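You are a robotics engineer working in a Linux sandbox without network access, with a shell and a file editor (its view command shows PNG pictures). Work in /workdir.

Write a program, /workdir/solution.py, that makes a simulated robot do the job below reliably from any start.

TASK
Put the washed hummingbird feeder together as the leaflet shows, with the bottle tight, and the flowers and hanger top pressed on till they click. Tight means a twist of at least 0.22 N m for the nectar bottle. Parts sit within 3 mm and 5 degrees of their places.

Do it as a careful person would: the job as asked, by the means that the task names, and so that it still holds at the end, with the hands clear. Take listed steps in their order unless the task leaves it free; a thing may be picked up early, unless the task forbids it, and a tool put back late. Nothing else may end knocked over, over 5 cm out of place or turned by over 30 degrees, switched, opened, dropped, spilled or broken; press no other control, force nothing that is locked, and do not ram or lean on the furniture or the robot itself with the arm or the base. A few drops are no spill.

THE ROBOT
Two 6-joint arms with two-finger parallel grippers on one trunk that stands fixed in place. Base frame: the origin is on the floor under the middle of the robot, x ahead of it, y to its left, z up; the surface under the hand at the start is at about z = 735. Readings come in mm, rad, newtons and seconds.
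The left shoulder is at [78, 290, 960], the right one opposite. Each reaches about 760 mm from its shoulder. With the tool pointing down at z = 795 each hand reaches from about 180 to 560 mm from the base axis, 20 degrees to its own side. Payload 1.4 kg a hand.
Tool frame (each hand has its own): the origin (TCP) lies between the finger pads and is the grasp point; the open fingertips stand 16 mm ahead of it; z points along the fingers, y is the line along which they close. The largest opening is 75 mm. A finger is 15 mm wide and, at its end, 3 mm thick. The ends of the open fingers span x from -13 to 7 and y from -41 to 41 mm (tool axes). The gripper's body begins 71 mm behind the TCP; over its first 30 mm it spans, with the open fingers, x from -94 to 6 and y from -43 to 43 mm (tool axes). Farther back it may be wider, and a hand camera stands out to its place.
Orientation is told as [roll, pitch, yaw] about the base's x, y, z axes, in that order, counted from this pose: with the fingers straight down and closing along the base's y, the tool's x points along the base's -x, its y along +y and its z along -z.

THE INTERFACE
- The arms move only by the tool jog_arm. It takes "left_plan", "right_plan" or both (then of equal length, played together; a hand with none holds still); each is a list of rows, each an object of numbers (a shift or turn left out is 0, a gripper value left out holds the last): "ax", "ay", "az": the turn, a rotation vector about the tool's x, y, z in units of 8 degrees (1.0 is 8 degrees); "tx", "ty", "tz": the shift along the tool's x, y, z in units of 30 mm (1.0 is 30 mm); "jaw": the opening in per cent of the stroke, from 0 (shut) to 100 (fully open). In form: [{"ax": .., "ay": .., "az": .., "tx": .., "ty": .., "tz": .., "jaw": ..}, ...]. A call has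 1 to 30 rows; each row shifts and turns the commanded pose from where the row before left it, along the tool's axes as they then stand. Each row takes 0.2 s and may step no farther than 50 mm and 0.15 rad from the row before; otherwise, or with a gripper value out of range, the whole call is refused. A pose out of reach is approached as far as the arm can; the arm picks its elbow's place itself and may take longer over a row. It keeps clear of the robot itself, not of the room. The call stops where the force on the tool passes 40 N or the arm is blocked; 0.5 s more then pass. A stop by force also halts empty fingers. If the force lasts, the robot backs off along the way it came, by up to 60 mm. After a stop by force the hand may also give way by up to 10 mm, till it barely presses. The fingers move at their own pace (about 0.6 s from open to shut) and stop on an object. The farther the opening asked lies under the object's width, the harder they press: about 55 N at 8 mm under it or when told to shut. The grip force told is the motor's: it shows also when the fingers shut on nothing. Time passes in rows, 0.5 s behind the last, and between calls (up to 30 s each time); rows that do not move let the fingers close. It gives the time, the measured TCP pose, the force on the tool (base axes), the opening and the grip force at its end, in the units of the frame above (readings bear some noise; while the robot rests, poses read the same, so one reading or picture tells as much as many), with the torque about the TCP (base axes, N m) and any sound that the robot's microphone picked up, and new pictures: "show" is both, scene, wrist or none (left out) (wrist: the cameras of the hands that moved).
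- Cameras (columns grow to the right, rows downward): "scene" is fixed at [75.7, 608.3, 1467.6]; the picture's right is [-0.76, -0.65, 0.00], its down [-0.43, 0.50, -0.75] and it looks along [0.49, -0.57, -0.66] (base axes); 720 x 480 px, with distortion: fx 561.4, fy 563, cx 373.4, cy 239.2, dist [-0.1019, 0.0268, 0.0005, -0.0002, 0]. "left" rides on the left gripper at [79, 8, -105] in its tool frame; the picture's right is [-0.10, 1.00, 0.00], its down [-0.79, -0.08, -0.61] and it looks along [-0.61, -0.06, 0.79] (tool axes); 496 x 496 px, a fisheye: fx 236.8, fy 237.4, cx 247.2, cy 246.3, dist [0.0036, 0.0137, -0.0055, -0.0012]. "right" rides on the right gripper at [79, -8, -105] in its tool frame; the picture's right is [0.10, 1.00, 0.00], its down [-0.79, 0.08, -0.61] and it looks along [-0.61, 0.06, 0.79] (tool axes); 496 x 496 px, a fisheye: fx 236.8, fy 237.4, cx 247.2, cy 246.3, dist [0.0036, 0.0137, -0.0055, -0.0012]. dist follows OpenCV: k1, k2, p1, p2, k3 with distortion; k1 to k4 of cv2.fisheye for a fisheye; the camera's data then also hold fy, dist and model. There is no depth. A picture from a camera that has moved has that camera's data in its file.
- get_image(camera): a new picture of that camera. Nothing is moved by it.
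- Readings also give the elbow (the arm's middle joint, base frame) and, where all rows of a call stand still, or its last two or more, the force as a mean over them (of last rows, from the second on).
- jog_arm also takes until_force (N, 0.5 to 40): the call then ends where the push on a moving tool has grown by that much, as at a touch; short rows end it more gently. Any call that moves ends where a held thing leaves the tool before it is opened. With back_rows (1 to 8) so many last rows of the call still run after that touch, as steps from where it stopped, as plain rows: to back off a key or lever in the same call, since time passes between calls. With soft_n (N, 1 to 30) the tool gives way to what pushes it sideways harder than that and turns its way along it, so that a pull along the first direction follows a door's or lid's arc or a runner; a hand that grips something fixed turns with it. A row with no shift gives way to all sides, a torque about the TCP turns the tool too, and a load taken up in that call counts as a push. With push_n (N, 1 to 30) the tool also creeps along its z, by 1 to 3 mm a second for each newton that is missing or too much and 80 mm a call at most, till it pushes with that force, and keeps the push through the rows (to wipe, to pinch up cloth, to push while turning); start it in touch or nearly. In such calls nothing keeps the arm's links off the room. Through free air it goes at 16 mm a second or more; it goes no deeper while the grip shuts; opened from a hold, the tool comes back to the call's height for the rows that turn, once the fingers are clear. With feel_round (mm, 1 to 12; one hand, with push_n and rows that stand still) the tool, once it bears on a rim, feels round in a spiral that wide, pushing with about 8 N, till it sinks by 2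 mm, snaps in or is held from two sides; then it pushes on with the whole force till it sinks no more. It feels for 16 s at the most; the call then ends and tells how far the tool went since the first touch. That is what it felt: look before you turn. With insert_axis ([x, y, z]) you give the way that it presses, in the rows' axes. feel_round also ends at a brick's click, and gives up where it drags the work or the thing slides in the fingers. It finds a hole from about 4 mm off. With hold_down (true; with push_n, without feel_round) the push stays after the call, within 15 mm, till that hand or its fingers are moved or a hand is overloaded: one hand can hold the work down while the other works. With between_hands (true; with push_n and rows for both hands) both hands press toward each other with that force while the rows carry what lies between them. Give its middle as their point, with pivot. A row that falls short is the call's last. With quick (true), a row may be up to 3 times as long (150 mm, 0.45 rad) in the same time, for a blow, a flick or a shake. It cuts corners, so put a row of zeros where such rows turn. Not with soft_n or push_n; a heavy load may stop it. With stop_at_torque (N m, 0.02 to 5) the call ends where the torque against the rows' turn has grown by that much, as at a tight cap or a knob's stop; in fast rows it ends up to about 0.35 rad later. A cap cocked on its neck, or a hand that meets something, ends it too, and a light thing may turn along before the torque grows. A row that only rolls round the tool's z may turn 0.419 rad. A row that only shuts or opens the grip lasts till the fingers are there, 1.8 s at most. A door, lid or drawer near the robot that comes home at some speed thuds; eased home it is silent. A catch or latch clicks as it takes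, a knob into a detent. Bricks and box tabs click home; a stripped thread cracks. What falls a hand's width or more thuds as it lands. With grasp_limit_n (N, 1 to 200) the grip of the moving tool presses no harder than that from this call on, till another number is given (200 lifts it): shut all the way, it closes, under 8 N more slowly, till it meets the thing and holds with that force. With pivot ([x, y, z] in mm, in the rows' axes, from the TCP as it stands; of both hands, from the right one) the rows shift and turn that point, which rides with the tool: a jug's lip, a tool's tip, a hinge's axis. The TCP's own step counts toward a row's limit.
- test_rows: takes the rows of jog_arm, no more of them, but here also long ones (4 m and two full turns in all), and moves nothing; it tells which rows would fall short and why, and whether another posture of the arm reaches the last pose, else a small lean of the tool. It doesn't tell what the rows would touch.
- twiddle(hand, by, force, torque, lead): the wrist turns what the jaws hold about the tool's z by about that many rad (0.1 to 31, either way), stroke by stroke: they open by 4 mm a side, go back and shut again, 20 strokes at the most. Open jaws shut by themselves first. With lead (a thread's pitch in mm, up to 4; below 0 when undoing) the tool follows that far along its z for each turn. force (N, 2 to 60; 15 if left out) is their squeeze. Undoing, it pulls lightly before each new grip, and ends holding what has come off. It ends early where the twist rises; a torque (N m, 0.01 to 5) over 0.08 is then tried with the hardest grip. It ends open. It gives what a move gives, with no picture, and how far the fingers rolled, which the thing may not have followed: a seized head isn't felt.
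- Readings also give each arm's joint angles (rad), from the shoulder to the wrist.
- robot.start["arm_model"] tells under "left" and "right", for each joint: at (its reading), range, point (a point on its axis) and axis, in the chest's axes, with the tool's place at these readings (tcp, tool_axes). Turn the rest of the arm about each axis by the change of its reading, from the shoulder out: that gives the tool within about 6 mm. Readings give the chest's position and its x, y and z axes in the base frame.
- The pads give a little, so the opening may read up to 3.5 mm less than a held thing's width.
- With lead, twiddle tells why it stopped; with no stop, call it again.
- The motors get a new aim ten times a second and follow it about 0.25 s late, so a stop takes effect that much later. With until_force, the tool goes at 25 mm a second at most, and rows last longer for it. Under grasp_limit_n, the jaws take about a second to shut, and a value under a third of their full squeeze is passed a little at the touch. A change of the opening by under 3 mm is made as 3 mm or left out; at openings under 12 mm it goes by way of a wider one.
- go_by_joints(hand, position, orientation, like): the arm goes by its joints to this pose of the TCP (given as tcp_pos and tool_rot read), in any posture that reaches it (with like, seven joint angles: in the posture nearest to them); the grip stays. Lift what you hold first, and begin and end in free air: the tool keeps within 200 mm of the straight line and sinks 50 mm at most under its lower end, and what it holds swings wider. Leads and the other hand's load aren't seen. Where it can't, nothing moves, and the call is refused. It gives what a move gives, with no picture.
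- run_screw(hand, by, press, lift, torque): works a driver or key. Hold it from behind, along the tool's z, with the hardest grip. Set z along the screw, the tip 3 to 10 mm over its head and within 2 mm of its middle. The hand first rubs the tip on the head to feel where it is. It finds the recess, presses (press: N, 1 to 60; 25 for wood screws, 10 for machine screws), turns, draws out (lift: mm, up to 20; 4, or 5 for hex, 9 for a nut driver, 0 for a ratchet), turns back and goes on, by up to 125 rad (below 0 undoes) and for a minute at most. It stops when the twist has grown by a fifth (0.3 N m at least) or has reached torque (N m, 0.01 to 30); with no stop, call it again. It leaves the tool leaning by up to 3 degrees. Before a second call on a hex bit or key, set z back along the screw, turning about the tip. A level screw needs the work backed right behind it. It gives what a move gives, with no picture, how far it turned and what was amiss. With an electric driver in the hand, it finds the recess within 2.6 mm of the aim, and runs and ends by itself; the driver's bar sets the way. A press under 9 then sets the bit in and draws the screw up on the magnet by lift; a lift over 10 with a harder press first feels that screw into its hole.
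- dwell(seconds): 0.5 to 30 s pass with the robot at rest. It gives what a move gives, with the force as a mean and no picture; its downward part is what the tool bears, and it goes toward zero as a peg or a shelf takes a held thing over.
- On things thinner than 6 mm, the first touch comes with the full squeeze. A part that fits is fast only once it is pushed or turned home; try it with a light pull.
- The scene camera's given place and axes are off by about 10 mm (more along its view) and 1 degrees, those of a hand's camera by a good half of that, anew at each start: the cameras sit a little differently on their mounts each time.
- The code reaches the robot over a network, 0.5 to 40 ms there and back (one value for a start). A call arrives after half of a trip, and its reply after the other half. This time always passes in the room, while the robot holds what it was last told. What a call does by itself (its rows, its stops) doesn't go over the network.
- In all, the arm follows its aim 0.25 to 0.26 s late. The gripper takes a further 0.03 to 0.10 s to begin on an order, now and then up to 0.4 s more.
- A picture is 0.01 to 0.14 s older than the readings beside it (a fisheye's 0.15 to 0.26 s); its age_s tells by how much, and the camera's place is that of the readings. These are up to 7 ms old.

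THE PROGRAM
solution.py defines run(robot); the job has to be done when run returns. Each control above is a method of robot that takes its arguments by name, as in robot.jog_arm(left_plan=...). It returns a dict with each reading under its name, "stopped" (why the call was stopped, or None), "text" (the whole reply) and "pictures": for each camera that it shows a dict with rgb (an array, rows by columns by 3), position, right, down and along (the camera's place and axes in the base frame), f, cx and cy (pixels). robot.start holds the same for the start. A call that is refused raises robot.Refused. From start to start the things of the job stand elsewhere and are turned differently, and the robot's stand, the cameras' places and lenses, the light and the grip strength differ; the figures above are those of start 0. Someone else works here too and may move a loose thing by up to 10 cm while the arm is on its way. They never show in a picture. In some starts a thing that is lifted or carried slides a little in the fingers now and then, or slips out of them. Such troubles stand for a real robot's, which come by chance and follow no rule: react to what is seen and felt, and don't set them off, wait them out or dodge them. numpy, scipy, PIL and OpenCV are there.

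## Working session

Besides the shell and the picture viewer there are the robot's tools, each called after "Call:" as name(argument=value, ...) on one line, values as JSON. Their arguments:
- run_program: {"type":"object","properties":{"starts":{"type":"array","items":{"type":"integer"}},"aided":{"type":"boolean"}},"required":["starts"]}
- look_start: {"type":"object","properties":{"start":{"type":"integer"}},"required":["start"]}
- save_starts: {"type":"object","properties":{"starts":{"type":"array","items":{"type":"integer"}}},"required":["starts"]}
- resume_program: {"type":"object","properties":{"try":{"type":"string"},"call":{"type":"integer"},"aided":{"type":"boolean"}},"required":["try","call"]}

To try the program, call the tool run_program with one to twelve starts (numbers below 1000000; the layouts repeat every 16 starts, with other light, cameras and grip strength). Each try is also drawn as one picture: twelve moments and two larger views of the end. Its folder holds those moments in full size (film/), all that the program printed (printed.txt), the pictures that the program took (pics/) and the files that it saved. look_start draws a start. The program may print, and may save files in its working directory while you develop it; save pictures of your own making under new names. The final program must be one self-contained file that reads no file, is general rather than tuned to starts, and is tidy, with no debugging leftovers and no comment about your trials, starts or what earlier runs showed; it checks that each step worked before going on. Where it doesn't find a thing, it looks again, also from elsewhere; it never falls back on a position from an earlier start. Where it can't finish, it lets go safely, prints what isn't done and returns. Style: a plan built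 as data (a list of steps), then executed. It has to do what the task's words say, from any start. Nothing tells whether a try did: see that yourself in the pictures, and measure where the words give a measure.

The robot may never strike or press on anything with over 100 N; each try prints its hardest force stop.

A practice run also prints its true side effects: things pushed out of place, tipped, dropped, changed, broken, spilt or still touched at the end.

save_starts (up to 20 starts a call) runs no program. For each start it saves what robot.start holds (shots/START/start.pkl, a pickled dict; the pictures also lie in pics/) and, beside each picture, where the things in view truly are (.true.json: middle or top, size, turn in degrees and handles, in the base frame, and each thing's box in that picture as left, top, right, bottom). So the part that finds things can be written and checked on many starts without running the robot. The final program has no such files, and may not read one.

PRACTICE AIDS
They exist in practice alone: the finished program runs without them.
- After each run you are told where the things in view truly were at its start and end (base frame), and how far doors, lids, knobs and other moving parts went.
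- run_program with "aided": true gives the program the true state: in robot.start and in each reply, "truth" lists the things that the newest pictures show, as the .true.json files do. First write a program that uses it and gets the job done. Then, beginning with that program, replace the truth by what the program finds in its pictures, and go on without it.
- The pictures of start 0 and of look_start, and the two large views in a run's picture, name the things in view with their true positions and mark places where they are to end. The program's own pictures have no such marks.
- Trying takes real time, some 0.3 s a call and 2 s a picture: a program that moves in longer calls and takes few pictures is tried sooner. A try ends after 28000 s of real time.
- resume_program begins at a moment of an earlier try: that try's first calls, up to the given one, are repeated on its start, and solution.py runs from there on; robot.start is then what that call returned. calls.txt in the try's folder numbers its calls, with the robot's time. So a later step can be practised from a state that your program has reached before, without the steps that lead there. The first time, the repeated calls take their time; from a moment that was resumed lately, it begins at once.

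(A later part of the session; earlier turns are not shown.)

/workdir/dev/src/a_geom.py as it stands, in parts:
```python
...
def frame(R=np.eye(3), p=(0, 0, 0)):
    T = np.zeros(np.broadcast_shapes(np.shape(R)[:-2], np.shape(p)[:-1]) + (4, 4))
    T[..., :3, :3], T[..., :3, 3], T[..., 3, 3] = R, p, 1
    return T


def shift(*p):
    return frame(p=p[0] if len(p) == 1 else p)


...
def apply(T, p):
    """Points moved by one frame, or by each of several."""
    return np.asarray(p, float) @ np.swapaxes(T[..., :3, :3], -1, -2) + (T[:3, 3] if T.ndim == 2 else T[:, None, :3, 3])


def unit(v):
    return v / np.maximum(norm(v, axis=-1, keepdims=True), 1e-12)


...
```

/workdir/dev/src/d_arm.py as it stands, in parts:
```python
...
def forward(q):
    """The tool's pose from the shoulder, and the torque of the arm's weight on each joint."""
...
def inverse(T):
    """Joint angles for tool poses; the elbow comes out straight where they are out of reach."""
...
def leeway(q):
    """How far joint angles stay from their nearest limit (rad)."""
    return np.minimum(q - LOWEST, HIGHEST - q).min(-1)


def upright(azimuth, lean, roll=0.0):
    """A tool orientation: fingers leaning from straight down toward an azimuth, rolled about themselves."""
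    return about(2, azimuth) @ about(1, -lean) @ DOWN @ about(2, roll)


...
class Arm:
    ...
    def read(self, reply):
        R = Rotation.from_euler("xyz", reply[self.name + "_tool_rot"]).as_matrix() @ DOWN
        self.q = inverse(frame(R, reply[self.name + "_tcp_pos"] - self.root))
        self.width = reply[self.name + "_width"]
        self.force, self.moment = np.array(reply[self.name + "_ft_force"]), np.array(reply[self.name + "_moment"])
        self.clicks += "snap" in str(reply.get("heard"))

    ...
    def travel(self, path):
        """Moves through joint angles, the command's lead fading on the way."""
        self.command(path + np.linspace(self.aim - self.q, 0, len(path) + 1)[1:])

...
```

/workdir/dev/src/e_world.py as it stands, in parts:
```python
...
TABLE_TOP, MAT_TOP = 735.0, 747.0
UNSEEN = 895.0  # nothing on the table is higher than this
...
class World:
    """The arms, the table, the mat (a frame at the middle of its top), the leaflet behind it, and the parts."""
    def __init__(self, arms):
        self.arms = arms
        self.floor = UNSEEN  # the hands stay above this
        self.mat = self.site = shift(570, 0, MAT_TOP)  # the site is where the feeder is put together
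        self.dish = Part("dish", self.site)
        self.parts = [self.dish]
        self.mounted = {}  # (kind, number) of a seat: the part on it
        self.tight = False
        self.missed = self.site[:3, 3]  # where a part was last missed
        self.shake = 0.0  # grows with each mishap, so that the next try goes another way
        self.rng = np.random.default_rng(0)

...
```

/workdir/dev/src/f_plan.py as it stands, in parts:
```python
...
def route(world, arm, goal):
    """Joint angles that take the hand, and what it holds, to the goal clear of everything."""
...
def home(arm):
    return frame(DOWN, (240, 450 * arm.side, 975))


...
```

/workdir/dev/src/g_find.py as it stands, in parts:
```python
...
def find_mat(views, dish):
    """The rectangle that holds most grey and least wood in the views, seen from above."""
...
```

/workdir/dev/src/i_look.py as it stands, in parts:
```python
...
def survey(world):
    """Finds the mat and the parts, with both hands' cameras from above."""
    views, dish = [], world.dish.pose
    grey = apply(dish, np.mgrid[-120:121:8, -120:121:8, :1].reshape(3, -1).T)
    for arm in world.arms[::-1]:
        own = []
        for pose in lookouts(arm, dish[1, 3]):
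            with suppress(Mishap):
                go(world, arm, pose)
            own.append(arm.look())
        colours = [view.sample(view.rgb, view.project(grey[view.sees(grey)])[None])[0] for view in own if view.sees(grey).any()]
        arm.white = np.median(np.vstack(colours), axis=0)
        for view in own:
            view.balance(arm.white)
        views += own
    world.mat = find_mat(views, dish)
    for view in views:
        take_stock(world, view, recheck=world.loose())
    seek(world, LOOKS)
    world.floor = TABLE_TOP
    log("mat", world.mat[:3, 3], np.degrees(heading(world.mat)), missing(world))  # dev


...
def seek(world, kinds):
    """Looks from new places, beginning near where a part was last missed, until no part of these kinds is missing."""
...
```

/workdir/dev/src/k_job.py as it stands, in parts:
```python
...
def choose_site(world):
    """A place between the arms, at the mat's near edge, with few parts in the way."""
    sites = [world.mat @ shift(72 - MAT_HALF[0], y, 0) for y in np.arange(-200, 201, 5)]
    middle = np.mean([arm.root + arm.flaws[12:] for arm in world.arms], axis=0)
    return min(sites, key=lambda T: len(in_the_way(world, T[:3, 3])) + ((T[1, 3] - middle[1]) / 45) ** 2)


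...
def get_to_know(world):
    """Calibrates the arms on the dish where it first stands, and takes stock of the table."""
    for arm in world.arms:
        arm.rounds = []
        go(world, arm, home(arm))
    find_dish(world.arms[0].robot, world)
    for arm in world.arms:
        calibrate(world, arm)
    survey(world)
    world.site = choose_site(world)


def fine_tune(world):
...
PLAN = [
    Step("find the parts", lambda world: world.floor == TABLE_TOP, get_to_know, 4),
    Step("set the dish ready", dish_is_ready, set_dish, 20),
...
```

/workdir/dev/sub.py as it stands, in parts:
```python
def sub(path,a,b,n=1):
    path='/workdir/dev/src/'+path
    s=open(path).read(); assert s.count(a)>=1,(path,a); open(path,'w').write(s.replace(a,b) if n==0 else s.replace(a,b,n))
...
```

```bash
cd /workdir/dev/src; cat j_hands.py; cat ../devlog.py; cat ../lg.sh; cat ../sub.py
```

```text
from i_look import *  # dev
# ---------------------------------------------------------------------------
# Taking, setting down and fitting
# ---------------------------------------------------------------------------

SIDESTEP = np.array([0.012, 0, 0, 0, 0.025, 0.04])  # more than the friction holds back the joints that a hop does not move


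def opening(width):
    return min(width + SLACK, WIDEST)


def usable(world, arm, pose, width, ignore):
    """Whether the arm reaches the pose and the hand has room there."""
    return leeway(arm.joints(pose)) > 0 and world.room(pose[None], hand_skin(round(width)), ignore)[0] > -0.5


def take(world, leg, part):
    """Picks the part up as planned, led by what the hand's camera shows on the way."""
    arm, planned = leg.arm, part.pose
    grip = inv(planned) @ leg.pick

    def pick():
        return aligned(part.kind, part.pose, planned) @ grip

    arm.jaws(opening(leg.width))
    go(world, arm, backed(leg.pick))
    if part is world.dish:
        see_feeder(world, arm.look(), part)
    elif not look_at(world, arm, part):
        raise Mishap(f"the {part.kind} is gone from its place")
    log("  found", gap(leg.pick, pick()))  # dev
    if norm(gap(leg.pick, pick()) * [1, 1, 1, 50, 50, 50]) > 15 or not usable(world, arm, pick(), opening(leg.width), [part]):
        raise Mishap(f"the {part.kind} lies otherwise than it seemed to")
    log("  raw", gap(part.pose, part.seen)[:3])  # dev
    if part is not world.dish:
        part.pose = part.seen
    arm.glide(backed(pick(), 14), 7)
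    arm.settle(backed(pick(), 14), 1.5, 3)
    arm.glide(pick(), 4)
    for _ in range(3):
        arm.settle(pick(), 1.0, 4)
        view = arm.look()
        if part is world.dish:
            see_feeder(world, view, part)
        else:
            follow_part(world, view, part, arm.pose)
        sketch(view, [(part.shape, part.pose)], "take")  # dev
        log("  at", gap(arm.pose, pick()))  # dev
        if norm(gap(arm.pose, pick())[:3]) < 2:
            break
    arm.in_hand = inv(arm.pose) @ part.pose
    arm.jaws(0)
    log("  width", arm.width, leg.width)  # dev
    if not -5 < arm.width - leg.width < 3:
        raise Mishap(f"the fingers missed the {part.kind}")
    arm.held = part
    lift(arm, 25)
    if part is not world.dish:
        view = arm.look()
        see_held(world, arm, view)
        sketch(view, [(part.shape, part.pose)], "held")  # dev


def lift(arm, height):
    """Raises the hand straight up, as far as it reaches."""
    path = arm.joints(line(arm.pose, shift(Z * height) @ arm.pose, 6))
    arm.follow(path[np.cumprod(leeway(path) > -0.03) > 0])


def let_go(world, arm):
    """Opens the fingers and backs off."""
    arm.held = None
    arm.jaws(opening(arm.width))
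    path = arm.joints(line(arm.pose, backed(arm.pose, 35), 7))
    arm.follow(path[np.cumprod(leeway(path) > -0.03) > 0])


def set_down(world, arm, pose):
    """Sets the held part down at the pose."""
    part, carried = arm.held, world.carried(arm.held)
    go(world, arm, shift(Z * 20) @ pose @ inv(arm.in_hand))
    view = arm.look()
    if part is world.dish:
        world.put(part, arm.pose @ arm.in_hand)
        see_feeder(world, view, part)
        arm.in_hand = inv(arm.pose) @ part.pose
    else:
        see_held(world, arm, view)
    take_stock(world, view, held=part)
    pose = aligned(part.kind, pose, part.pose)
    if world.room(pose[None], part_skin(part.kind), carried)[0] < -1.5 or not usable(world, arm, pose @ inv(arm.in_hand), arm.width, carried):
        raise Mishap(f"there is no room to set the {part.kind} down")
    arm.settle(shift(Z * 12) @ pose @ inv(arm.in_hand), 1.5, 3)
    arm.glide(shift(Z * -3) @ pose @ inv(arm.in_hand), 3)
    world.put(part, pose)
    let_go(world, arm)
    if part is world.dish:
        see_feeder(world, arm.look(), part)
    else:
        look_at(world, arm, part)


def stand_off(world, arm, seat, view=None):
    """Looks at the held part and its seat together; gives the seat, turned as the part is."""
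    part, view = arm.held, view or arm.look()
    part.pose = arm.pose @ arm.in_hand
    see_feeder(world, view, world.base(part.kind))
    see_held(world, arm, view)
    sketch(view, [(part.shape, part.pose), (world.base(part.kind).shape, world.base(part.kind).pose, (0, 255, 255))], "fit")  # dev
    return aligned(part.kind, world.seat(*seat), part.pose), view


def hop(arm, move, height):
    """Shifts the command by a move while lifted. Each joint comes in from the same side, and so rests as it did before."""
    start = arm.tool(arm.aim)
    goal = move @ start
    top = max(start[2, 3], goal[2, 3]) + height
    over = [shift(Z * (top - T[2, 3])) @ T for T in (start, goal)]
    up, down = arm.joints(line(start, over[0], 8)), arm.joints(line(over[1], goal, 3))
    above = arm.joints(over[1])
    arm.command(np.vstack([up, sweep(up[-1], above + SIDESTEP), above + SIDESTEP, above, above, down]))


def is_caught(world, arm, seat):
    """Whether the bottle's nut has taken the thread: a light pull then does not lift it off the post."""
    rest, start = arm.aim, arm.tool(arm.aim)
    arm.command(arm.joints(line(start, shift(Z * 26) @ start, 5)))
    goal, _ = stand_off(world, arm, seat)
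    log("  pulled", gap(goal, arm.held.pose), arm.force)  # dev
    caught = gap(goal, arm.held.pose)[2] < JOINTS["bottle"].ledge + 3
    arm.command(sweep(arm.aim, rest, 4))
    return caught


def enter(world, arm, seat):
    """Gets the held part's socket over its peg: lines it up just above, then tries until it sinks past the peg's top."""
    part, ledge = arm.held, JOINTS[seat[0]].ledge
    hover, depth = ledge + 4 + 6 * (part.kind == "cover"), ledge - 10
    trying = misses = 0
    for round_ in range(16):
        goal, view = stand_off(world, arm, seat)
        height = gap(goal, part.pose)[2]
        log("  enter", round_, trying, gap(goal, part.pose), arm.force)  # dev
        if round_ == 0 and not usable(world, arm, goal @ inv(arm.in_hand), arm.width, [part]):
            raise Mishap(f"the {part.kind} cannot be fitted with this grip")
        if trying and norm(gap(goal, part.pose)[:2]) < 4:
            if is_caught(world, arm, seat) if part.kind == "bottle" else height < ledge - 3.5:
                return goal
            goal, view = stand_off(world, arm, seat) if part.kind == "bottle" else (goal, view)
        along = sight_line(view, part)[:, 2]
        if trying and abs(height - ledge) < 3.5 and not misses:
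            part.pose = shift(along * (ledge - height) / along[2]) @ part.pose
            arm.in_hand = inv(arm.pose) @ part.pose
        misses += trying
        aside = unit(along * [1, 1, 0]) * (0, 0, 0, 0.8, -0.8, 1.6, -1.6)[misses % 7]
        miss = gap(part.pose, shift(aside + Z * hover) @ goal)
        miss[3:] *= norm(miss[3:]) > rad(0.7 if part.kind == "cover" else 2.5) or round_ == 0
        rise = 12 + trying * (hover - depth)
        if trying:
            miss[2] = 0
        elif round_ > 3 or (round_ > 0 and norm(miss * [1, 1, 0.4, 25, 25, 25]) < 1.1):
            trying, miss[2] = 1, miss[2] + depth - hover
        hop(arm, nudge(part.pose, miss) @ inv(part.pose), rise)
    raise Mishap(f"the {part.kind} does not go on")


def press(arm, point, force, until_click=False):
    """Presses the point of the tool down, then eases off again."""
    rest, clicks = arm.aim, arm.clicks
    try:
        for _ in range(int(np.ceil(force / 3.5))):
            arm.command([arm.aim + arm.lead(-3.5 * Z, point) * k / 2 for k in (1, 2)])
            log("    press", arm.force, arm.pose[:3, 3])  # dev
            if until_click and arm.clicks > clicks:
                break
    except Mishap:
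        if arm.clicks == clicks:
            raise
    arm.command(sweep(arm.aim, rest))
    return arm.clicks > clicks


def lower(world, arm, seat, goal):
    """Slides the held part down its peg; tells how high above its seat it then is."""
    for _ in range(4):
        part = arm.held
        miss = gap(part.pose, goal)
        miss[2] -= 3
        miss[3:] *= norm(miss[3:]) > rad(0.7 if part.kind == "cover" else 2)
        arm.glide(nudge(part.pose, miss) @ inv(arm.in_hand), 3)
        goal, _ = stand_off(world, arm, seat)
        log("  lower", gap(goal, part.pose), arm.force)  # dev
        if gap(goal, part.pose)[2] < 2.5 + JOINTS[part.kind].clicks:
            break
    return gap(goal, part.pose)[2]


def fit_on(world, arm, seat, pose):
    """Puts the held part on its seat; pose is where it was planned to sit."""
    part, joint = arm.held, JOINTS[seat[0]]
    go(world, arm, shift(Z * (joint.ledge + 18)) @ pose @ inv(arm.in_hand))
    goal = enter(world, arm, seat)
    if part.kind == "bottle":
        part.pose = shift(Z * THREAD) @ stand_off(world, arm, seat)[0]
    else:
        lower(world, arm, seat, goal)
        if not press(arm, part.middle, 30 if joint.clicks else 3, joint.clicks) and joint.clicks:
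            raise Mishap(f"the {part.kind} did not click")
        part.pose = aligned(part.kind, world.seat(*seat), part.pose)
    world.mounted[seat] = part
    let_go(world, arm)
    check_seat(world, arm, seat)


def check_seat(world, arm, seat):
    part, view = world.mounted[seat], arm.look()
    see_feeder(world, view, world.base(part.kind))
    follow_part(world, view, part, arm.pose)
    sketch(view, [(p.shape, p.pose) for p in world.feeder], "check")  # dev
    miss = gap(aligned(part.kind, world.seat(*seat), part.pose), part.pose)
    log("  seated", seat, miss)  # dev
    if part.kind in ("perch", "cover") and (norm(miss[:3]) > 2.2 or norm(miss[3:]) > rad(4)):
        del world.mounted[seat]
        raise Mishap(f"the {part.kind} does not sit right")


# ---------------------------------------------------------------------------
# Screwing the bottle down
# ---------------------------------------------------------------------------

STROKE = 105  # degrees
TIGHT = 0.31  # N m as read: the twist asked for, the wrist's friction and a margin


def plan_stroke(world):
    """The arm and its grip, from the bottle's foot, for the easiest stroke."""
    foot = shift(world.mounted["bottle", 0].pose[:3, 3])
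    options, poses, found = grips("bottle"), foot @ frame(about(2, rad(np.arange(0, -360, -15)))), []
    lean = np.degrees(np.arccos(-options.poses[:, 2, 2]))
    for arm in world.arms:
        cost = effort(world, arm, "bottle", poses, [world.mounted["bottle", 0]])
        cost = np.mean([np.roll(cost, -k, 0) for k in range(STROKE // 15 + 1)], axis=0) + options.costs + 0.04 * lean
        n, g = np.unravel_index(cost.argmin(), cost.shape)
        found.append((cost[n, g], arm, inv(foot) @ poses[n] @ options.poses[g]))
    cost, arm, grip = min(found, key=lambda option: option[0])
    log("stroke", arm.name, cost, grip[:3, 3], angle(grip[:3, 2], -Z))  # dev
    if cost == np.inf:
        raise Mishap("the bottle cannot be turned where it stands")
    return arm, grip


def twist(arm, foot, grip, step, steps, force):
    """Grips the bottle, bears down on it and turns it; gives the greatest twist felt."""
    arm.settle(foot @ grip, 1.2, 4)
    arm.jaws(0)
    if not 48 < arm.width < 60:
        raise Mishap("the fingers missed the bottle")
    idle, felt = arm.aim - arm.q, 0.0
    for _ in range(int(np.ceil(force / 4))):
        arm.command([arm.aim + arm.lead(-Z * force / np.ceil(force / 4), foot[:3, 3])])
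    calm = arm.twist(foot[:3, 3])
    pressed = arm.pose
    for k in range(1, steps + 1):
        goal = foot @ turn(-Z * rad(step * k)) @ inv(foot) @ pressed
        goal[2, 3] = arm.pose[2, 3] - PITCH * step / 360
        arm.glide(goal)
        felt = max(felt, arm.twist(foot[:3, 3]) - calm)
        log("    twist", k, gap(goal, arm.pose), arm.force, arm.moment * 1000, felt)  # dev
        if felt > 1.3 * TIGHT:
            break
    for _ in range(2):
        arm.command(sweep(arm.aim, arm.q + idle))
    arm.jaws(WIDEST)
    return felt


def tighten(world):
    """Runs the bottle down stroke by stroke. Once the dish turns along, it bears down so that the mat holds the dish."""
    bottle = world.mounted["bottle", 0]
    arm, grip = plan_stroke(world)
    arm.jaws(WIDEST)
    go(world, arm, backed(shift(bottle.pose[:3, 3]) @ grip, 45))
    see_feeder(world, arm.look(), world.dish)
    arm.glide(shift(bottle.pose[:3, 3]) @ grip, 6)
    down = False
    for _ in range(16):
        foot, before = shift(bottle.pose[:3, 3]), world.dish.pose
        step, steps, force = (4, 10, 26) if down else (STROKE / 5, 5, 3)
        felt = twist(arm, foot, grip, step, steps, force)
        arm.follow(arm.joints(foot @ frame(about(2, np.linspace(-rad(step * steps), 0, 16))) @ grip))
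        view = arm.look()
        see_feeder(world, view, world.dish, spun=True)
        screen(view, world, bottle)
        fit = best_fit([view], bottle.shape, bottle.pose, spread((0.3, 0.3, 1.5), 0.3), 3)
        rise = gap(world.seat("bottle", 0), fit.pose)[2]
        bottle.pose = shift(Z * rise) @ world.seat("bottle", 0)
        sketch(view, [(p.shape, p.pose) for p in world.feeder], "screw")  # dev
        log("  stroked", felt, rise, fit.score, gap(before, world.dish.pose))  # dev
        if felt > TIGHT and down:
            world.tight = True
            bottle.pose = world.seat("bottle", 0)
            break
        down = not down and (felt > TIGHT or abs(heading(inv(before) @ world.dish.pose)) > rad(6) or rise < 0.3)
        if norm(gap(world.site, world.dish.pose)[:2]) > 40:
            break
    let_go(world, arm)
"""Logging for development only."""
import numpy as np, pickle, os, time
np.set_printoptions(linewidth=250,suppress=True,precision=1)
S=dict(calls=0,pics=0,t=0,verbose=False,truth={},file=None,sk=0,quiet=False)
def fmt(a):
    if isinstance(a,(float,np.floating)): return f'{a:.2f}'
    if isinstance(a,np.ndarray):
        if a.shape==(6,) : return str(np.r_[a[:3],np.degrees(a[3:])].round(1)) if abs(a[3:]).max()<3.2 and S.get('gap',True) else str(a.round(2))
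        return str(a.round(1))
    return str(a)
def log(*a):
    line=f"[{S['calls']}] "+' '.join(map(fmt,a))
    if S['file'] is None:
        if not S['quiet']: print(line)
    else: S['file'].write(line+'\n'); S['file'].flush()
def extra(r): return {k:v for k,v in r.items() if not k.startswith(('left_','right_','chest','left joints','right joints')) and k not in('text','t','stopped','pictures','truth','arm_model','stops so far')}
def trace(arm,rows,options,r):
    h=arm.name
    if S['verbose'] or r['stopped'] or extra(r):
        log(f"    t={r['t']} {h} n={len(rows)} {options} p={arm.pose[:3,3].round(1)} F={r[h+'_ft_force']} M={r[h+'_moment']} w={r[h+'_width']} stop={r['stopped']} {extra(r)}")
def keep(name,thing):
    if S['file'] is not None: pickle.dump(thing,open(name+'.pkl','wb'))
def sketch(view,items,label=''):
    if S['file'] is None: return
    import dbg, cv2
    im=dbg.draw(view,items,size=(500,500),label=f"{S['calls']} "+label,pad=40); cv2.imwrite(f"v{S['calls']:04d}_{S['sk']%10}.jpg",im); S['sk']+=1
class Spy:
    """Counts calls and notes the truth."""
    def __init__(self,robot,first=0):
        self.__dict__.update(robot=robot,start=robot.start,Refused=robot.Refused); S['file']=open('log.txt','w'); S['calls']=first
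    def __getattr__(self,name):
        f=getattr(self.robot,name)
        def call(**k):
            r=f(**k); S['calls']+=1; S['t']=r.get('t')
            if r.get('pictures') and 'truth' in r: S['truth']=r['truth']
            return r
        return call
def keep_view(arm,picture,view):
    if S['file'] is not None: pickle.dump(dict(picture=picture,pose=view.pose,white=arm.white,hand=arm.pose,width=arm.width,arm=arm.name,truth=S['truth']),open(f"p{S['calls']:04d}.pkl",'wb'))
def checkpoint(world,name):
    """Saves the world so that a run can be resumed at this call."""
    log('==== STEP',name,'t',S['t'],'cpu',round(time.process_time()),'wall',round(time.time()-S.setdefault('t0',time.time())))
    if S['file'] is None: return
    robots=[a.robot for a in world.arms]
    for a in world.arms: a.robot=None
    pickle.dump(world,open(f"w{S['calls']:04d}.pkl",'wb'))
    for a,r in zip(world.arms,robots): a.robot=r
    if S.get("stop") and S["stop"](world,name): raise Stop
def restore(robot,run,call):
    world=pickle.load(open(f'/workdir/runs/{run}/w{call:04d}.pkl','rb')); spy=Spy(robot,call)
    for a in world.arms: a.robot=spy; a.read(robot.start)
    return world
class Stop(Exception): pass
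#!/bin/bash
# lg.sh RUN FROM TO [pattern to drop]
awk -F'[][]' -v a=$2 -v b=$3 '$2>=a && $2<=b' /workdir/runs/$1/log.txt | grep -v "${4:-guess\|  fine}" | sed 's/  */ /g; s/\[ /[/g' | cut -c1-${5:-150}
def sub(path,a,b,n=1):
    path='/workdir/dev/src/'+path
    s=open(path).read(); assert s.count(a)>=1,(path,a); open(path,'w').write(s.replace(a,b) if n==0 else s.replace(a,b,n))
def between(path,a,b,new):
    """replace from the start of a up to (not including) b"""
    path='/workdir/dev/src/'+path
    s=open(path).read(); i=s.index(a); j=len(s) if b is None else s.index(b,i+1); open(path,'w').write(s[:i]+new+s[j:])
```

```bash
cd /workdir; python - <<'E'
import sys; sys.path.insert(0,'dev')
from sub import *
sub('i_look.py','''    world.mat = find_mat(views, dish)
''','''    world.mat, world.floor = find_mat(views, dish), TABLE_TOP
''')
sub('i_look.py','''    seek(world, LOOKS)
    world.floor = TABLE_TOP
''','''    seek(world, LOOKS)
''')
sub('k_job.py','''    for arm in world.arms:
        arm.rounds = []
        go(world''','''    world.floor = UNSEEN
    for arm in world.arms:
        arm.rounds = []
        go(world''')
sub('k_job.py','''    world.site = choose_site(world)
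''','''    world.site = choose_site(world)
    world.surveyed = True
''')
sub('k_job.py','lambda world: world.floor == TABLE_TOP','lambda world: world.surveyed')
sub('e_world.py','self.tight = False','self.surveyed = self.tight = False')
E
dev/lg.sh 035_start0 1130 1330 | head -120
```

```text
[1136] twist 1 [0.5 -0.3 0.1 0. -0.1 0.4] [-0.6 1. 24.8] [-140. -80. 30.] 0.00
[1137] twist 2 [0.8 -0.7 0.2 -0.2 -0.1 0.5] [-3.4 -1.8 22.8] [310. -870. 20.] 0.00
[1138] twist 3 [1.2 -0.5 -0.3 -0.3 -0.2 -0.2] [-3. -1. 24.5] [240. -640. 50.] 0.00
[1139] twist 4 [1.2 -0.5 0.1 -0.4 -0.2 -0.5] [-1.6 -0.2 25.5] [-10. -350. 30.] 0.00
[1140] twist 5 [1.7 -1. -0.1 -0.3 -0.3 0.5] [-3.2 -1.3 25.1] [80. -540. 30.] 0.00
[1141] twist 6 [1.8 -1.1 0.2 -0.2 -0.4 -0.6] [-1. 0.3 25.4] [-210. -50. 60.] 0.03
[1142] twist 7 [0.8 -0.7 0.1 -0.2 -0.5 -0.3] [-0.8 -0.1 25.3] [-260. 50. 30.] 0.03
[1143] twist 8 [1.2 -1.3 -0.2 -0.3 -0.4 0.2] [-3.2 -0.7 26. ] [-260. -440. -20.] 0.03
[1144] twist 9 [1.1 -1.1 0. -0.6 -0.3 0.1] [-3.3 -1.7 23.7] [-80. -530. 50.] 0.03
[1145] twist 10 [0.3 0. 0. -0.5 -0.4 0.5] [0.4 -0.8 25.9] [-430. -100. 250.] 0.23
[1150] feeder 0.50 2392 [-1.3 -0.4 -0.1 0.1 0.1 -0.4]
[1150] stroked 0.23 -0.16 0.54 [-1.4 -0.7 -0.1 0.1 0. -0.2]
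[1152] ==== STEP screw the bottle tight t 2029.90 cpu 366 wall 2018
[1152] stroke right 0.74 [0. -6.8 96.2] 15.00
[1155] feeder 0.53 2491 [-0.6 1. 0.1 -0.2 0. 0.1]
[1160] twist 1 [0.8 0.4 0.9 -0. 0.2 1.1] [2.5 0.6 5.5] [-20. 310. 130.] 0.17
[1161] twist 2 [1.3 1.2 -0.5 -0.2 0.2 -0.1] [0.6 0.3 5.3] [-10. -40. 130.] 0.17
[1162] twist 3 [-0.8 -1.4 0.6 -0.1 0.1 0.4] [2.4 1.9 3.9] [70. -80. 190.] 0.21
[1163] twist 4 [-1. -1.4 0. -0.2 -0.1 -0.4] [1.3 -0.3 5.5] [10. 110. 100.] 0.21
[1164] twist 5 [-0. -2.2 -0.3 -0.3 -0.2 0.2] [0.9 -0.1 5.4] [-140. 140. 110.] 0.21
[1169] feeder 0.49 2388 [0.9 -2.9 0.3 0.2 -0.1 15.3]
[1169] stroked 0.21 -0.04 0.47 [0.8 -3. 0.2 0.2 -0.1 15.2]
[1182] twist 1 [-0.1 -0.8 -1.3 -0.2 -0. 1.8] [0.9 0.7 24.2] [-70. 380. 330.] 0.43
[1185] MISHAP a move was refused (row 1 steps farther than a row can; nothing moved)
[1185] ==== STEP screw the bottle tight t 2070.60 cpu 367 wall 2059
[1185] stroke right 0.72 [0. -6.8 96.2] 15.00
[1188] feeder 0.50 2454 [-0.5 -0.2 0.5 -0. -0. -0.2]
[1196] twist 1 [-0.1 -0.4 -0.1 -0.2 0.2 0.7] [-0.4 -1.1 3.4] [40. 20. 190.] 0.17
[1197] twist 2 [-1.3 -0.6 0.4 -0.3 0.2 -0.5] [-0.2 -0.3 1.5] [10. -150. 10.] 0.17
[1198] twist 3 [-1. -2.8 -0.2 -0.3 0.3 0.5] [-1.7 -1.6 2.4] [-30. 90. 90.] 0.17
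[1199] twist 4 [-0.7 -0.9 0.2 -0.2 0.1 0.2] [-0.2 -1.4 3.3] [-80. 150. 40.] 0.17
[1200] twist 5 [-0.4 -1.8 -0.1 -0.2 0.2 -0.4] [-2. -1.1 2.2] [-170. 90. 70.] 0.17
[1205] feeder 0.46 2385 [1.3 -3.4 -0.4 0.2 -0. 15.2]
[1205] stroked 0.17 -0.02 0.47 [1.3 -3.6 -0.5 0.1 -0.1 15. ]
[1217] twist 1 [0. -0.1 -0.1 0.1 -0. 2.5] [2.5 0.9 24.6] [-50. 610. 380.] 0.38
[1218] twist 2 [-0.5 -0.4 -0.1 -0. -0. 0.1] [0.7 -0.7 24.8] [30. 140. 330.] 0.38
[1219] twist 3 [1.1 0.3 0.8 0.1 -0.2 0. ] [-1.8 -1.1 23.5] [100. -230. 420.] 0.39
[1220] twist 4 [0.2 1.1 -0.7 -0. -0.3 0.1] [3.3 -0.2 25.2] [10. 620. 460.] 0.46
[1223] MISHAP a move was refused (row 1 steps farther than a row can; nothing moved)
[1223] ==== STEP screw the bottle tight t 2115.00 cpu 369 wall 2102
[1223] stroke right 0.71 [0. -6.8 96.2] 15.00
[1226] feeder 0.48 2435 [0.3 0.7 -0.5 0.4 -0.2 47.2]
[1231] twist 1 [0.7 -0.5 -0.2 -0.1 0.1 1. ] [0.8 1.2 4.2] [10. -100. 130.] 0.09
[1232] twist 2 [0.1 -2.4 0.5 -0. 0. -0. ] [3.4 1.9 5.4] [-90. 320. 160.] 0.13
[1233] twist 3 [0.2 -0.6 0.4 -0.1 -0.1 -0.1] [2.1 1.1 4. ] [-50. 190. 140.] 0.13
[1234] twist 4 [-0.2 -0.4 -0.6 -0.3 -0.1 -0.2] [-1.3 -0.4 3.9] [-60. 30. 130.] 0.13
[1235] twist 5 [0.4 -1. 0.1 -0.3 -0.2 0.4] [-1.1 -1.6 3.4] [-220. 160. 130.] 0.13
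[1240] feeder 0.48 2400 [2.6 -2. 0.8 -0.4 0.2 -44.2]
[1240] stroked 0.13 -0.16 0.48 [2.5 -2.4 0.6 -0.4 0.2 -44.3]
[1252] twist 1 [0.6 0. 0. -0. -0.1 2.9] [-0.5 -0.9 23.4] [250. -180. 430.] 0.38
[1253] twist 2 [1.1 0.8 0.1 -0.2 -0.2 0.2] [1.2 -0.1 25.2] [60. 200. 510.] 0.47
[1256] MISHAP a move was refused (row 1 steps farther than a row can; nothing moved)
[1256] ==== STEP screw the bottle tight t 2163.70 cpu 377 wall 2153
[1256] stroke right 0.72 [0. -6.8 96.2] 15.00
[1259] feeder 0.52 2470 [-0. 1.3 0.2 -0.1 0.1 -7.7]
[1267] twist 1 [1.2 1. -0.6 -0.2 0.3 1.2] [0.6 -0.9 1.4] [50. -50. 60.] 0.08
[1268] twist 2 [-2.2 -0.4 0.8 -0.1 0.3 -0.2] [1.2 0.6 2.8] [90. 60. 70.] 0.08
[1269] twist 3 [-1.3 -2.3 0.1 -0.2 0.4 -0.2] [-0.7 -2. 2. ] [-30. 90. 70.] 0.10
[1270] twist 4 [-0.5 -1.2 -0.1 -0. 0.2 0.5] [-1.3 -1.6 2.2] [110. 100. 40.] 0.10
[1271] twist 5 [0.6 -0.5 -0.1 -0.2 -0.3 -0.5] [-2.7 -1.5 0. ] [-90. -30. 70.] 0.10
[1276] feeder 0.46 2436 [2.8 -1.1 0. 0.2 -0. 14.9]
[1276] stroked 0.10 -0.24 0.50 [2.6 -1.4 -0.3 0.2 -0.1 14.7]
[1286] twist 1 [0.2 -0.9 0. -0. -0.2 2.7] [0.9 -0.4 25.5] [80. 510. 430.] 0.44
[1289] MISHAP a move was refused (row 1 steps farther than a row can; nothing moved)
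[1289] ==== STEP screw the bottle tight t 2204.80 cpu 379 wall 2197
```

```bash
cd /workdir; dev/lg.sh 035_start0 365 385; echo; dev/lg.sh 035_start1 255 275; echo; dev/lg.sh 035_start3 150 165
```

```text
[365] press [-1.5 1.9 6.1] [386.6 50.8 771.5]
[369] feeder 0.52 1079 [1.2 1.8 0.9 0.1 -0.1 -0. ]
[369] follow perch 0.65 0.67 197 [-0.3 -1.1 0.4 -0.9 -0.2 -1.5]
[369] seated ('perch', 1) [-0.3 -1.1 0.4 -0.9 -0.2 -1.5]
[369] ==== STEP put the six perches on their pegs t 756.40 cpu 178 wall 724
[369] leg perch [469.8 374.5 756. ] 54.23 left 2.96 0 [388.9 -36.5 771.6] 33.93 34.64
[372] seen perch [481.4 383.2 747.4] 86.51 0.24 was -inf
[372] found [5.6 11.4 -8.3 -33.1 1.7 7.2]
[372] MISHAP the perch lies otherwise than it seemed to
[372] ==== STEP put the six perches on their pegs t 764.10 cpu 180 wall 731
[374] leg perch [476.9 384.3 754.5] 86.51 left 7.59 0 [360.7 -53.3 763.8] 55.26 54.64
[377] seen perch [477.6 380.5 745.5] 18.93 0.62 was -inf
[377] found [46.1 -23. -20.5 58.7 91.5 76.5]
[377] MISHAP the perch lies otherwise than it seemed to
[377] ==== STEP put the six perches on their pegs t 774.30 cpu 182 wall 741
[379] leg perch [476.9 380.7 746.3] 18.93 left 3.04 0 [397.3 -31.4 772.5] 20.77 5.36
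[381] t=784.4 left n=19 {} p=[470.4 391.1 757.6] F=[0.5, 0.5, -0.3] M=[0.0, 0.02, -0.03] w=29.5 stop=stopped in row 19 (left hand): the force on the t
[381] MISHAP the left arm stopped (stopped in row 19 (left hand): the force on the tool passed its limit at 40 N (the readings are from after the stop
[381] ==== STEP put the six perches on their pegs t 784.40 cpu 183 wall 745
[383] leg perch [476.9 380.7 746.3] 18.93 left 3.30 0 [396.8 -31.7 774. ] 20.77 5.36

[256] t=555.1 left n=13 {} p=[184.1 177.8 846.7] F=[0.4, -0.8, 0.3] M=[0.04, -0.02, 0.02] w=29.0 stop=None {'left hand out of reach, approached as far
[257] seen perch [355.6 288.3 743.4] 0.53 0.33 was -inf
[257] found [4.8 6.2 -17. 0.2 -0.2 -0.3]
[257] MISHAP the perch lies otherwise than it seemed to
[257] ==== STEP put the six perches on their pegs t 556.10 cpu 144 wall 536
[257] leg perch [356.3 288.6 742.7] 0.53 left 0.99 1 [405.7 -47.9 771.3] 0.53 0.35
[260] seen perch [356. 288.5 743.7] 0.54 0.38 was -inf
[260] found [1.1 0.5 -0.3 0.2 -0.1 -0.1]
[260] raw [-1.5 -0.6 1.2]
[270] follow perch 0.34 0.36 165 [-0.3 -3.3 -1.9 1.8 2. 1.6]
[270] at [5. -3.8 -9.7 2.4 1.4 1.6]
[271] t=580.7 left n=1 {} p=[339.5 278. 767.3] F=[-0.2, 0.8, 0.2] M=[0.0, -0.01, 0.0] w=29.0 stop=stopped in row 1 (left hand): the force on the tool 
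[271] MISHAP the left arm stopped (stopped in row 1 (left hand): the force on the tool passed its limit at 45 N (the readings are from after the stop)
[271] ==== STEP put the six perches on their pegs t 580.70 cpu 146 wall 552
[273] leg perch [355.6 285.2 741.8] 3.21 left 1.39 1 [403.3 -49.2 774.3] 5.93 4.80

[150] sighting 0.50 751 [2.2 0.8 1.1 -0.3 0.2 0.4] 359
[151] t=372.5 left n=30 {} p=[276.4 132.2 836.2] F=[-0.1, -0.1, 0.3] M=[0.02, -0.02, -0.01] w=74.5 stop=None {'left hand out of reach, approached as f
[152] sighting 0.37 711 [0.3 1.5 0.8 -0.1 0.2 0.4] 382
[154] sighting 0.52 653 [-0. 0.1 1.1 -0. 0.6 -0.2] 317
[156] sighting 0.57 426 [-1.2 -1.8 2.9 -0. 0.5 -0.2] 265
[157] t=388.1 left n=14 {} p=[308.3 -86. 770.1] F=[0.2, -0.5, 0.4] M=[-0.03, -0.01, 0.0] w=74.5 stop=None {'left hand out of reach, approached as far 
[158] sighting 0.49 431 [-0.8 -1.3 2.4 0.3 0.3 0. ] 289
[159] sighting 0.49 431 [-0.5 -0.9 1.9 0.2 0.3 0. ] 288
[159] flaws left 7 1.83 [0.6 0.7 1. 0.7 0.9 0.5] [-1.4 -0.5 0.1 0.3 -0.3 -1.8] [6.9 10.3 0.7] [-0.6 -4.3 0. 0. 0. -0.2]
[159] ==== STEP put the six perches on their pegs t 390.80 cpu 140 wall 422
[159] leg perch [452.9 137.6 754.2] 0.09 left 1.20 1 [399.9 -55.3 771.1] 4.95 5.00
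[160] MISHAP a move was refused (row 4 steps farther than a row can; nothing moved)
[160] ==== STEP put the six perches on their pegs t 393.50 cpu 141 wall 424
[160] leg perch [452.9 137.6 754.2] 0.09 left 1.21 1 [399.9 -55.3 771.1] 4.95 5.00
[161] MISHAP a move was refused (row 4 steps farther than a row can; nothing moved)
[161] ==== STEP put the six perches on their pegs t 395.10 cpu 141 wall 425
[161] leg perch [452.9 137.6 754.2] 0.09 left 1.33 1 [399.1 -55.7 772.5] 4.95 5.00
[162] MISHAP a move was refused (row 4 steps farther than a row can; nothing moved)
[162] ==== STEP put the six perches on their pegs t 396.80 cpu 142 wall 426
[162] leg perch [452.9 137.6 754.2] 0.09 left 1.35 1 [399.9 -55.3 771.1] 4.95 5.00
[163] MISHAP a move was refused (row 4 steps farther than a row can; nothing moved)
[163] ==== STEP put the six perches on their pegs t 398.50 cpu 142 wall 427
```

```bash
cd /workdir; grep -h "out of reach" runs/035_start*/log.txt | cut -c1-600; grep -h "stop=[^N]" runs/035_start*/log.txt | cut -c1-420
```

```text
[115]     t=318.5 left n=10 {} p=[297.9 114.4 820.8] F=[-0.4, 0.7, 0.7] M=[0.03, 0.03, -0.02] w=75.0 stop=None {'left hand out of reach, approached as far as the arm can': "row 10 (row 10: the arm would meet the robot's body; short by 11.0 mm and 0.105 rad)"}
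[184]     t=427.4 left n=15 {} p=[262.6  34.2 837.3] F=[-0.4, 0.0, -1.0] M=[-0.01, -0.01, -0.01] w=14.9 stop=None {'left hand out of reach, approached as far as the arm can': "row 10 (row 10: the arm would meet the robot's body; short by 8.0 mm and 0.122 rad)"}
[186]     t=429.5 left n=8 {} p=[262.5  34.2 837.2] F=[0.6, 0.3, -0.5] M=[0.01, 0.01, 0.03] w=14.9 stop=None {'left hand out of reach, approached as far as the arm can': "row 1 (row 1: the arm would meet the robot's body; short by 9.0 mm and 0.017 rad)"}
[187]     t=430.2 left n=8 {} p=[262.5  34.2 837.2] F=[0.6, -0.5, -0.6] M=[-0.04, -0.01, 0.02] w=14.9 stop=None {'left hand out of reach, approached as far as the arm can': "row 1 (row 1: the arm would meet the robot's body; short by 9.0 mm and 0.017 rad)"}
[188]     t=430.9 left n=8 {} p=[262.5  34.2 837.3] F=[0.7, -0.7, -0.3] M=[-0.03, -0.04, 0.0] w=14.9 stop=None {'left hand out of reach, approached as far as the arm can': "row 1 (row 1: the arm would meet the robot's body; short by 10.0 mm and 0.017 rad)"}
[189]     t=431.7 left n=30 {} p=[262.5  34.2 837.3] F=[0.1, -0.9, 0.9] M=[0.03, -0.02, -0.01] w=14.9 stop=None {'left hand out of reach, approached as far as the arm can': "row 1 (row 1: the arm would meet the robot's body; short by 3.0 mm and 0.0 rad)"}
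[190]     t=432.6 left n=5 {} p=[262.   34.7 836.8] F=[1.5, -0.1, 0.6] M=[-0.03, 0.01, 0.01] w=14.9 stop=None {'left hand out of reach, approached as far as the arm can': "row 2 (row 2: the arm would meet the robot's body; short by 3.0 mm and 0.0 rad)"}
[195]     t=441.8 left n=21 {} p=[ 313.8  316.6 1028.5] F=[1.2, -0.3, 0.3] M=[0.03, -0.04, 0.02] w=29.0 stop=None {'left hand out of reach, approached as far as the arm can': 'row 8 (row 8: joint 4 at its end (1 is at the shoulder); short by 11.0 mm and 0.035 rad)'}
[256]     t=555.1 left n=13 {} p=[184.1 177.8 846.7] F=[0.4, -0.8, 0.3] M=[0.04, -0.02, 0.02] w=29.0 stop=None {'left hand out of reach, approached as far as the arm can': "row 13 (row 13: the arm would meet the robot's body; short by 5.0 mm and 0.017 rad)"}
[823]     t=1572.5 right n=30 {} p=[266.4 157.9 937.9] F=[0.3, -0.7, 0.0] M=[-0.03, 0.01, 0.02] w=15.8 stop=None {'right hand out of reach, approached as far as the arm can': 'row 26 (row 26: the arm would meet the other arm; short by 7.0 mm and 0.0 rad)'}
[824]     t=1573.2 right n=7 {} p=[266.4 157.9 938. ] F=[0.1, -0.1, -0.1] M=[-0.04, 0.01, 0.01] w=15.8 stop=None {'right hand out of reach, approached as far as the arm can': 'row 1 (row 1: the arm would meet the other arm; short by 17.0 mm and 0.0 rad)'}
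[826]     t=1575.3 right n=7 {} p=[267.  159.7 941.3] F=[-0.5, 1.4, -1.0] M=[-0.01, -0.01, -0.04] w=15.8 stop=None {'right hand out of reach, approached as far as the arm can': 'row 1 (row 1: the arm would meet the other arm; short by 3.0 mm and 0.0 rad)'}
[151]     t=372.5 left n=30 {} p=[276.4 132.2 836.2] F=[-0.1, -0.1, 0.3] M=[0.02, -0.02, -0.01] w=74.5 stop=None {'left hand out of reach, approached as far as the arm can': "row 16 (row 16: the arm would meet the robot's body; short by 2.0 mm and 0.105 rad)"}
[157]     t=388.1 left n=14 {} p=[308.3 -86.  770.1] F=[0.2, -0.5, 0.4] M=[-0.03, -0.01, 0.0] w=74.5 stop=None {'left hand out of reach, approached as far as the arm can': "row 7 (row 7: the arm would meet the robot's body; short by 7.0 mm and 0.052 rad)"}
[381]     t=784.4 left n=19 {} p=[470.4 391.1 757.6] F=[0.5, 0.5, -0.3] M=[0.0, 0.02, -0.03] w=29.5 stop=stopped in row 19 (left hand): the force on the tool passed its limit at 40 N (the readings are from after the stop); the commanded pose is now the measured one {'stopped in row 19 (left hand)': 'the force on the tool passed its limit at 40 N (the readings are from after the stop); the commanded pose is now the me
[271]     t=580.7 left n=1 {} p=[339.5 278.  767.3] F=[-0.2, 0.8, 0.2] M=[0.0, -0.01, 0.0] w=29.0 stop=stopped in row 1 (left hand): the force on the tool passed its limit at 45 N (the readings are from after the stop); the commanded pose is now the measured one {'stopped in row 1 (left hand)': 'the force on the tool passed its limit at 45 N (the readings are from after the stop); the commanded pose is now the measur
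[853]     t=1634.6 right n=5 {} p=[ 453.8 -266.7  761.6] F=[1.2, -0.7, 1.5] M=[-0.04, -0.02, 0.02] w=42.6 stop=stopped in row 5 (right hand): the arm was blocked (hand on something outside); the commanded pose is now the measured one {'stopped in row 5 (right hand)': 'the arm was blocked (hand on something outside); the commanded pose is now the measured one'}
[92]     t=233.8 left n=15 {} p=[609.5  84.2 877.3] F=[1.8, -0.9, -1.0] M=[-0.03, 0.0, -0.04] w=0.0 stop=stopped in row 5 (left hand): the held thing left the tool; the commanded pose is now the measured one {'stopped in row 5 (left hand)': 'the held thing left the tool; the commanded pose is now the measured one'}
[607]     t=1193.3 right n=2 {} p=[470.6 -67.6 807.6] F=[2.6, 1.1, 3.2] M=[0.02, -0.01, 0.01] w=27.4 stop=stopped in row 2 (right hand): the arm was blocked; the commanded pose is now the measured one {'stopped in row 2 (right hand)': 'the arm was blocked; the commanded pose is now the measured one'}
[650]     t=1273.6 right n=2 {} p=[472.3 -67.5 804.7] F=[3.7, 2.4, 4.6] M=[0.05, -0.03, 0.01] w=27.2 stop=stopped in row 2 (right hand): the arm was blocked; the commanded pose is now the measured one {'stopped in row 2 (right hand)': 'the arm was blocked; the commanded pose is now the measured one'}
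```

```bash
cd /workdir; cat > solution.py <<'E'
import sys; sys.path[:0]=['/workdir/dev/src','/workdir/dev']
from k_job import *
import devlog, pickle, time
def run(robot):
    print([k for k in robot.start])
    arms=[Arm(robot,n) for n in ('left','right')]
    w=World(arms); w.floor=800
    for a in arms: a.travel(route(w,a,home(a)))
    rng=np.random.default_rng(int(robot.start['left_tcp_pos'][0]*10))
    data=[]
    t0=time.time()
    for it in range(700):
        a=arms[it%2]
        for _ in range(2000):
            p=rng.uniform((200,-250,740),(560,500,1000))*(1,a.side,1)
            az,lean,roll=rng.uniform((-1.2,0,-np.pi),(1.2,1.4,np.pi))
            T=frame(upright(az+np.arctan2(*(p-a.root).T[1::-1]),lean,roll),p-a.root)
            d=unit(np.array([-1,rng.uniform(-1,0.5)*a.side,rng.uniform(-.3,.3)]))
            Ts=shift(np.outer(np.arange(0,15)*10,d))@T
            q=inverse(Ts)
            wr=apply(Ts,[[0,0,-240]])[:,0]+a.root
            if leeway(q).min()>0.03 and wr[0,0]>170 and wr[-1,0]<160: break
        path=np.vstack([np.linspace(a.aim,q[0],16)[1:],q[1:]])
        P=forward(np.vstack([a.aim,path]))[0]
        try: r=robot.test_rows(**{a.name+'_plan':[row(s) for s in inv(P[:-1])@P[1:]]})
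        except robot.Refused as e:
            print('ref',e); continue
        if it<6: print(r['text'][:700]); print({k:v for k,v in r.items() if k!='text'})
        data.append((a.name,path,r['text']))
    print(time.time()-t0)
    pickle.dump(data,open('body.pkl','wb'))
    a=arms[0]
    T=shift(a.root)@forward(a.q)[0]
    def gbj(T):
        r=robot.go_by_joints(hand='left',position=list(map(float,T[:3,3])),orientation=list(map(float,Rotation.from_matrix(T[:3,:3]@DOWN).as_euler('xyz'))))
        a.read(r); print(r['text'][:300]); print(r['t'], gap(T,shift(a.root)@forward(a.q)[0]).round(3).tolist())
    r=a.jog([{}]); print(r['t'],(a.aim-a.q).round(4).tolist())
    gbj(T); a.aim=inverse(shift(-a.root)@T); print((a.aim-a.q).round(4).tolist())
    gbj(shift(0,0,10)@T); a.aim=inverse(shift(-a.root)@shift(0,0,10)@T); print((a.aim-a.q).round(4).tolist())
    for G in (frame(upright(-.5,.6,1.2),(450,0,900)),home(a),frame(upright(.3,.3,-1.2),(450,400,850))):
        a.travel(route(w,a,G)); print((a.aim-a.q).round(4).tolist())
    T=shift(a.root)@forward(a.aim)[0]
    gbj(T); print((a.aim-a.q).round(4).tolist())
    for G in (frame(upright(-.5,.6,1.2),(450,0,900)),home(a),frame(upright(.3,.3,-1.2),(450,400,850))):
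        a.travel(route(w,a,G)); print((a.aim-a.q).round(4).tolist())
E
```

```text
(no output)
```

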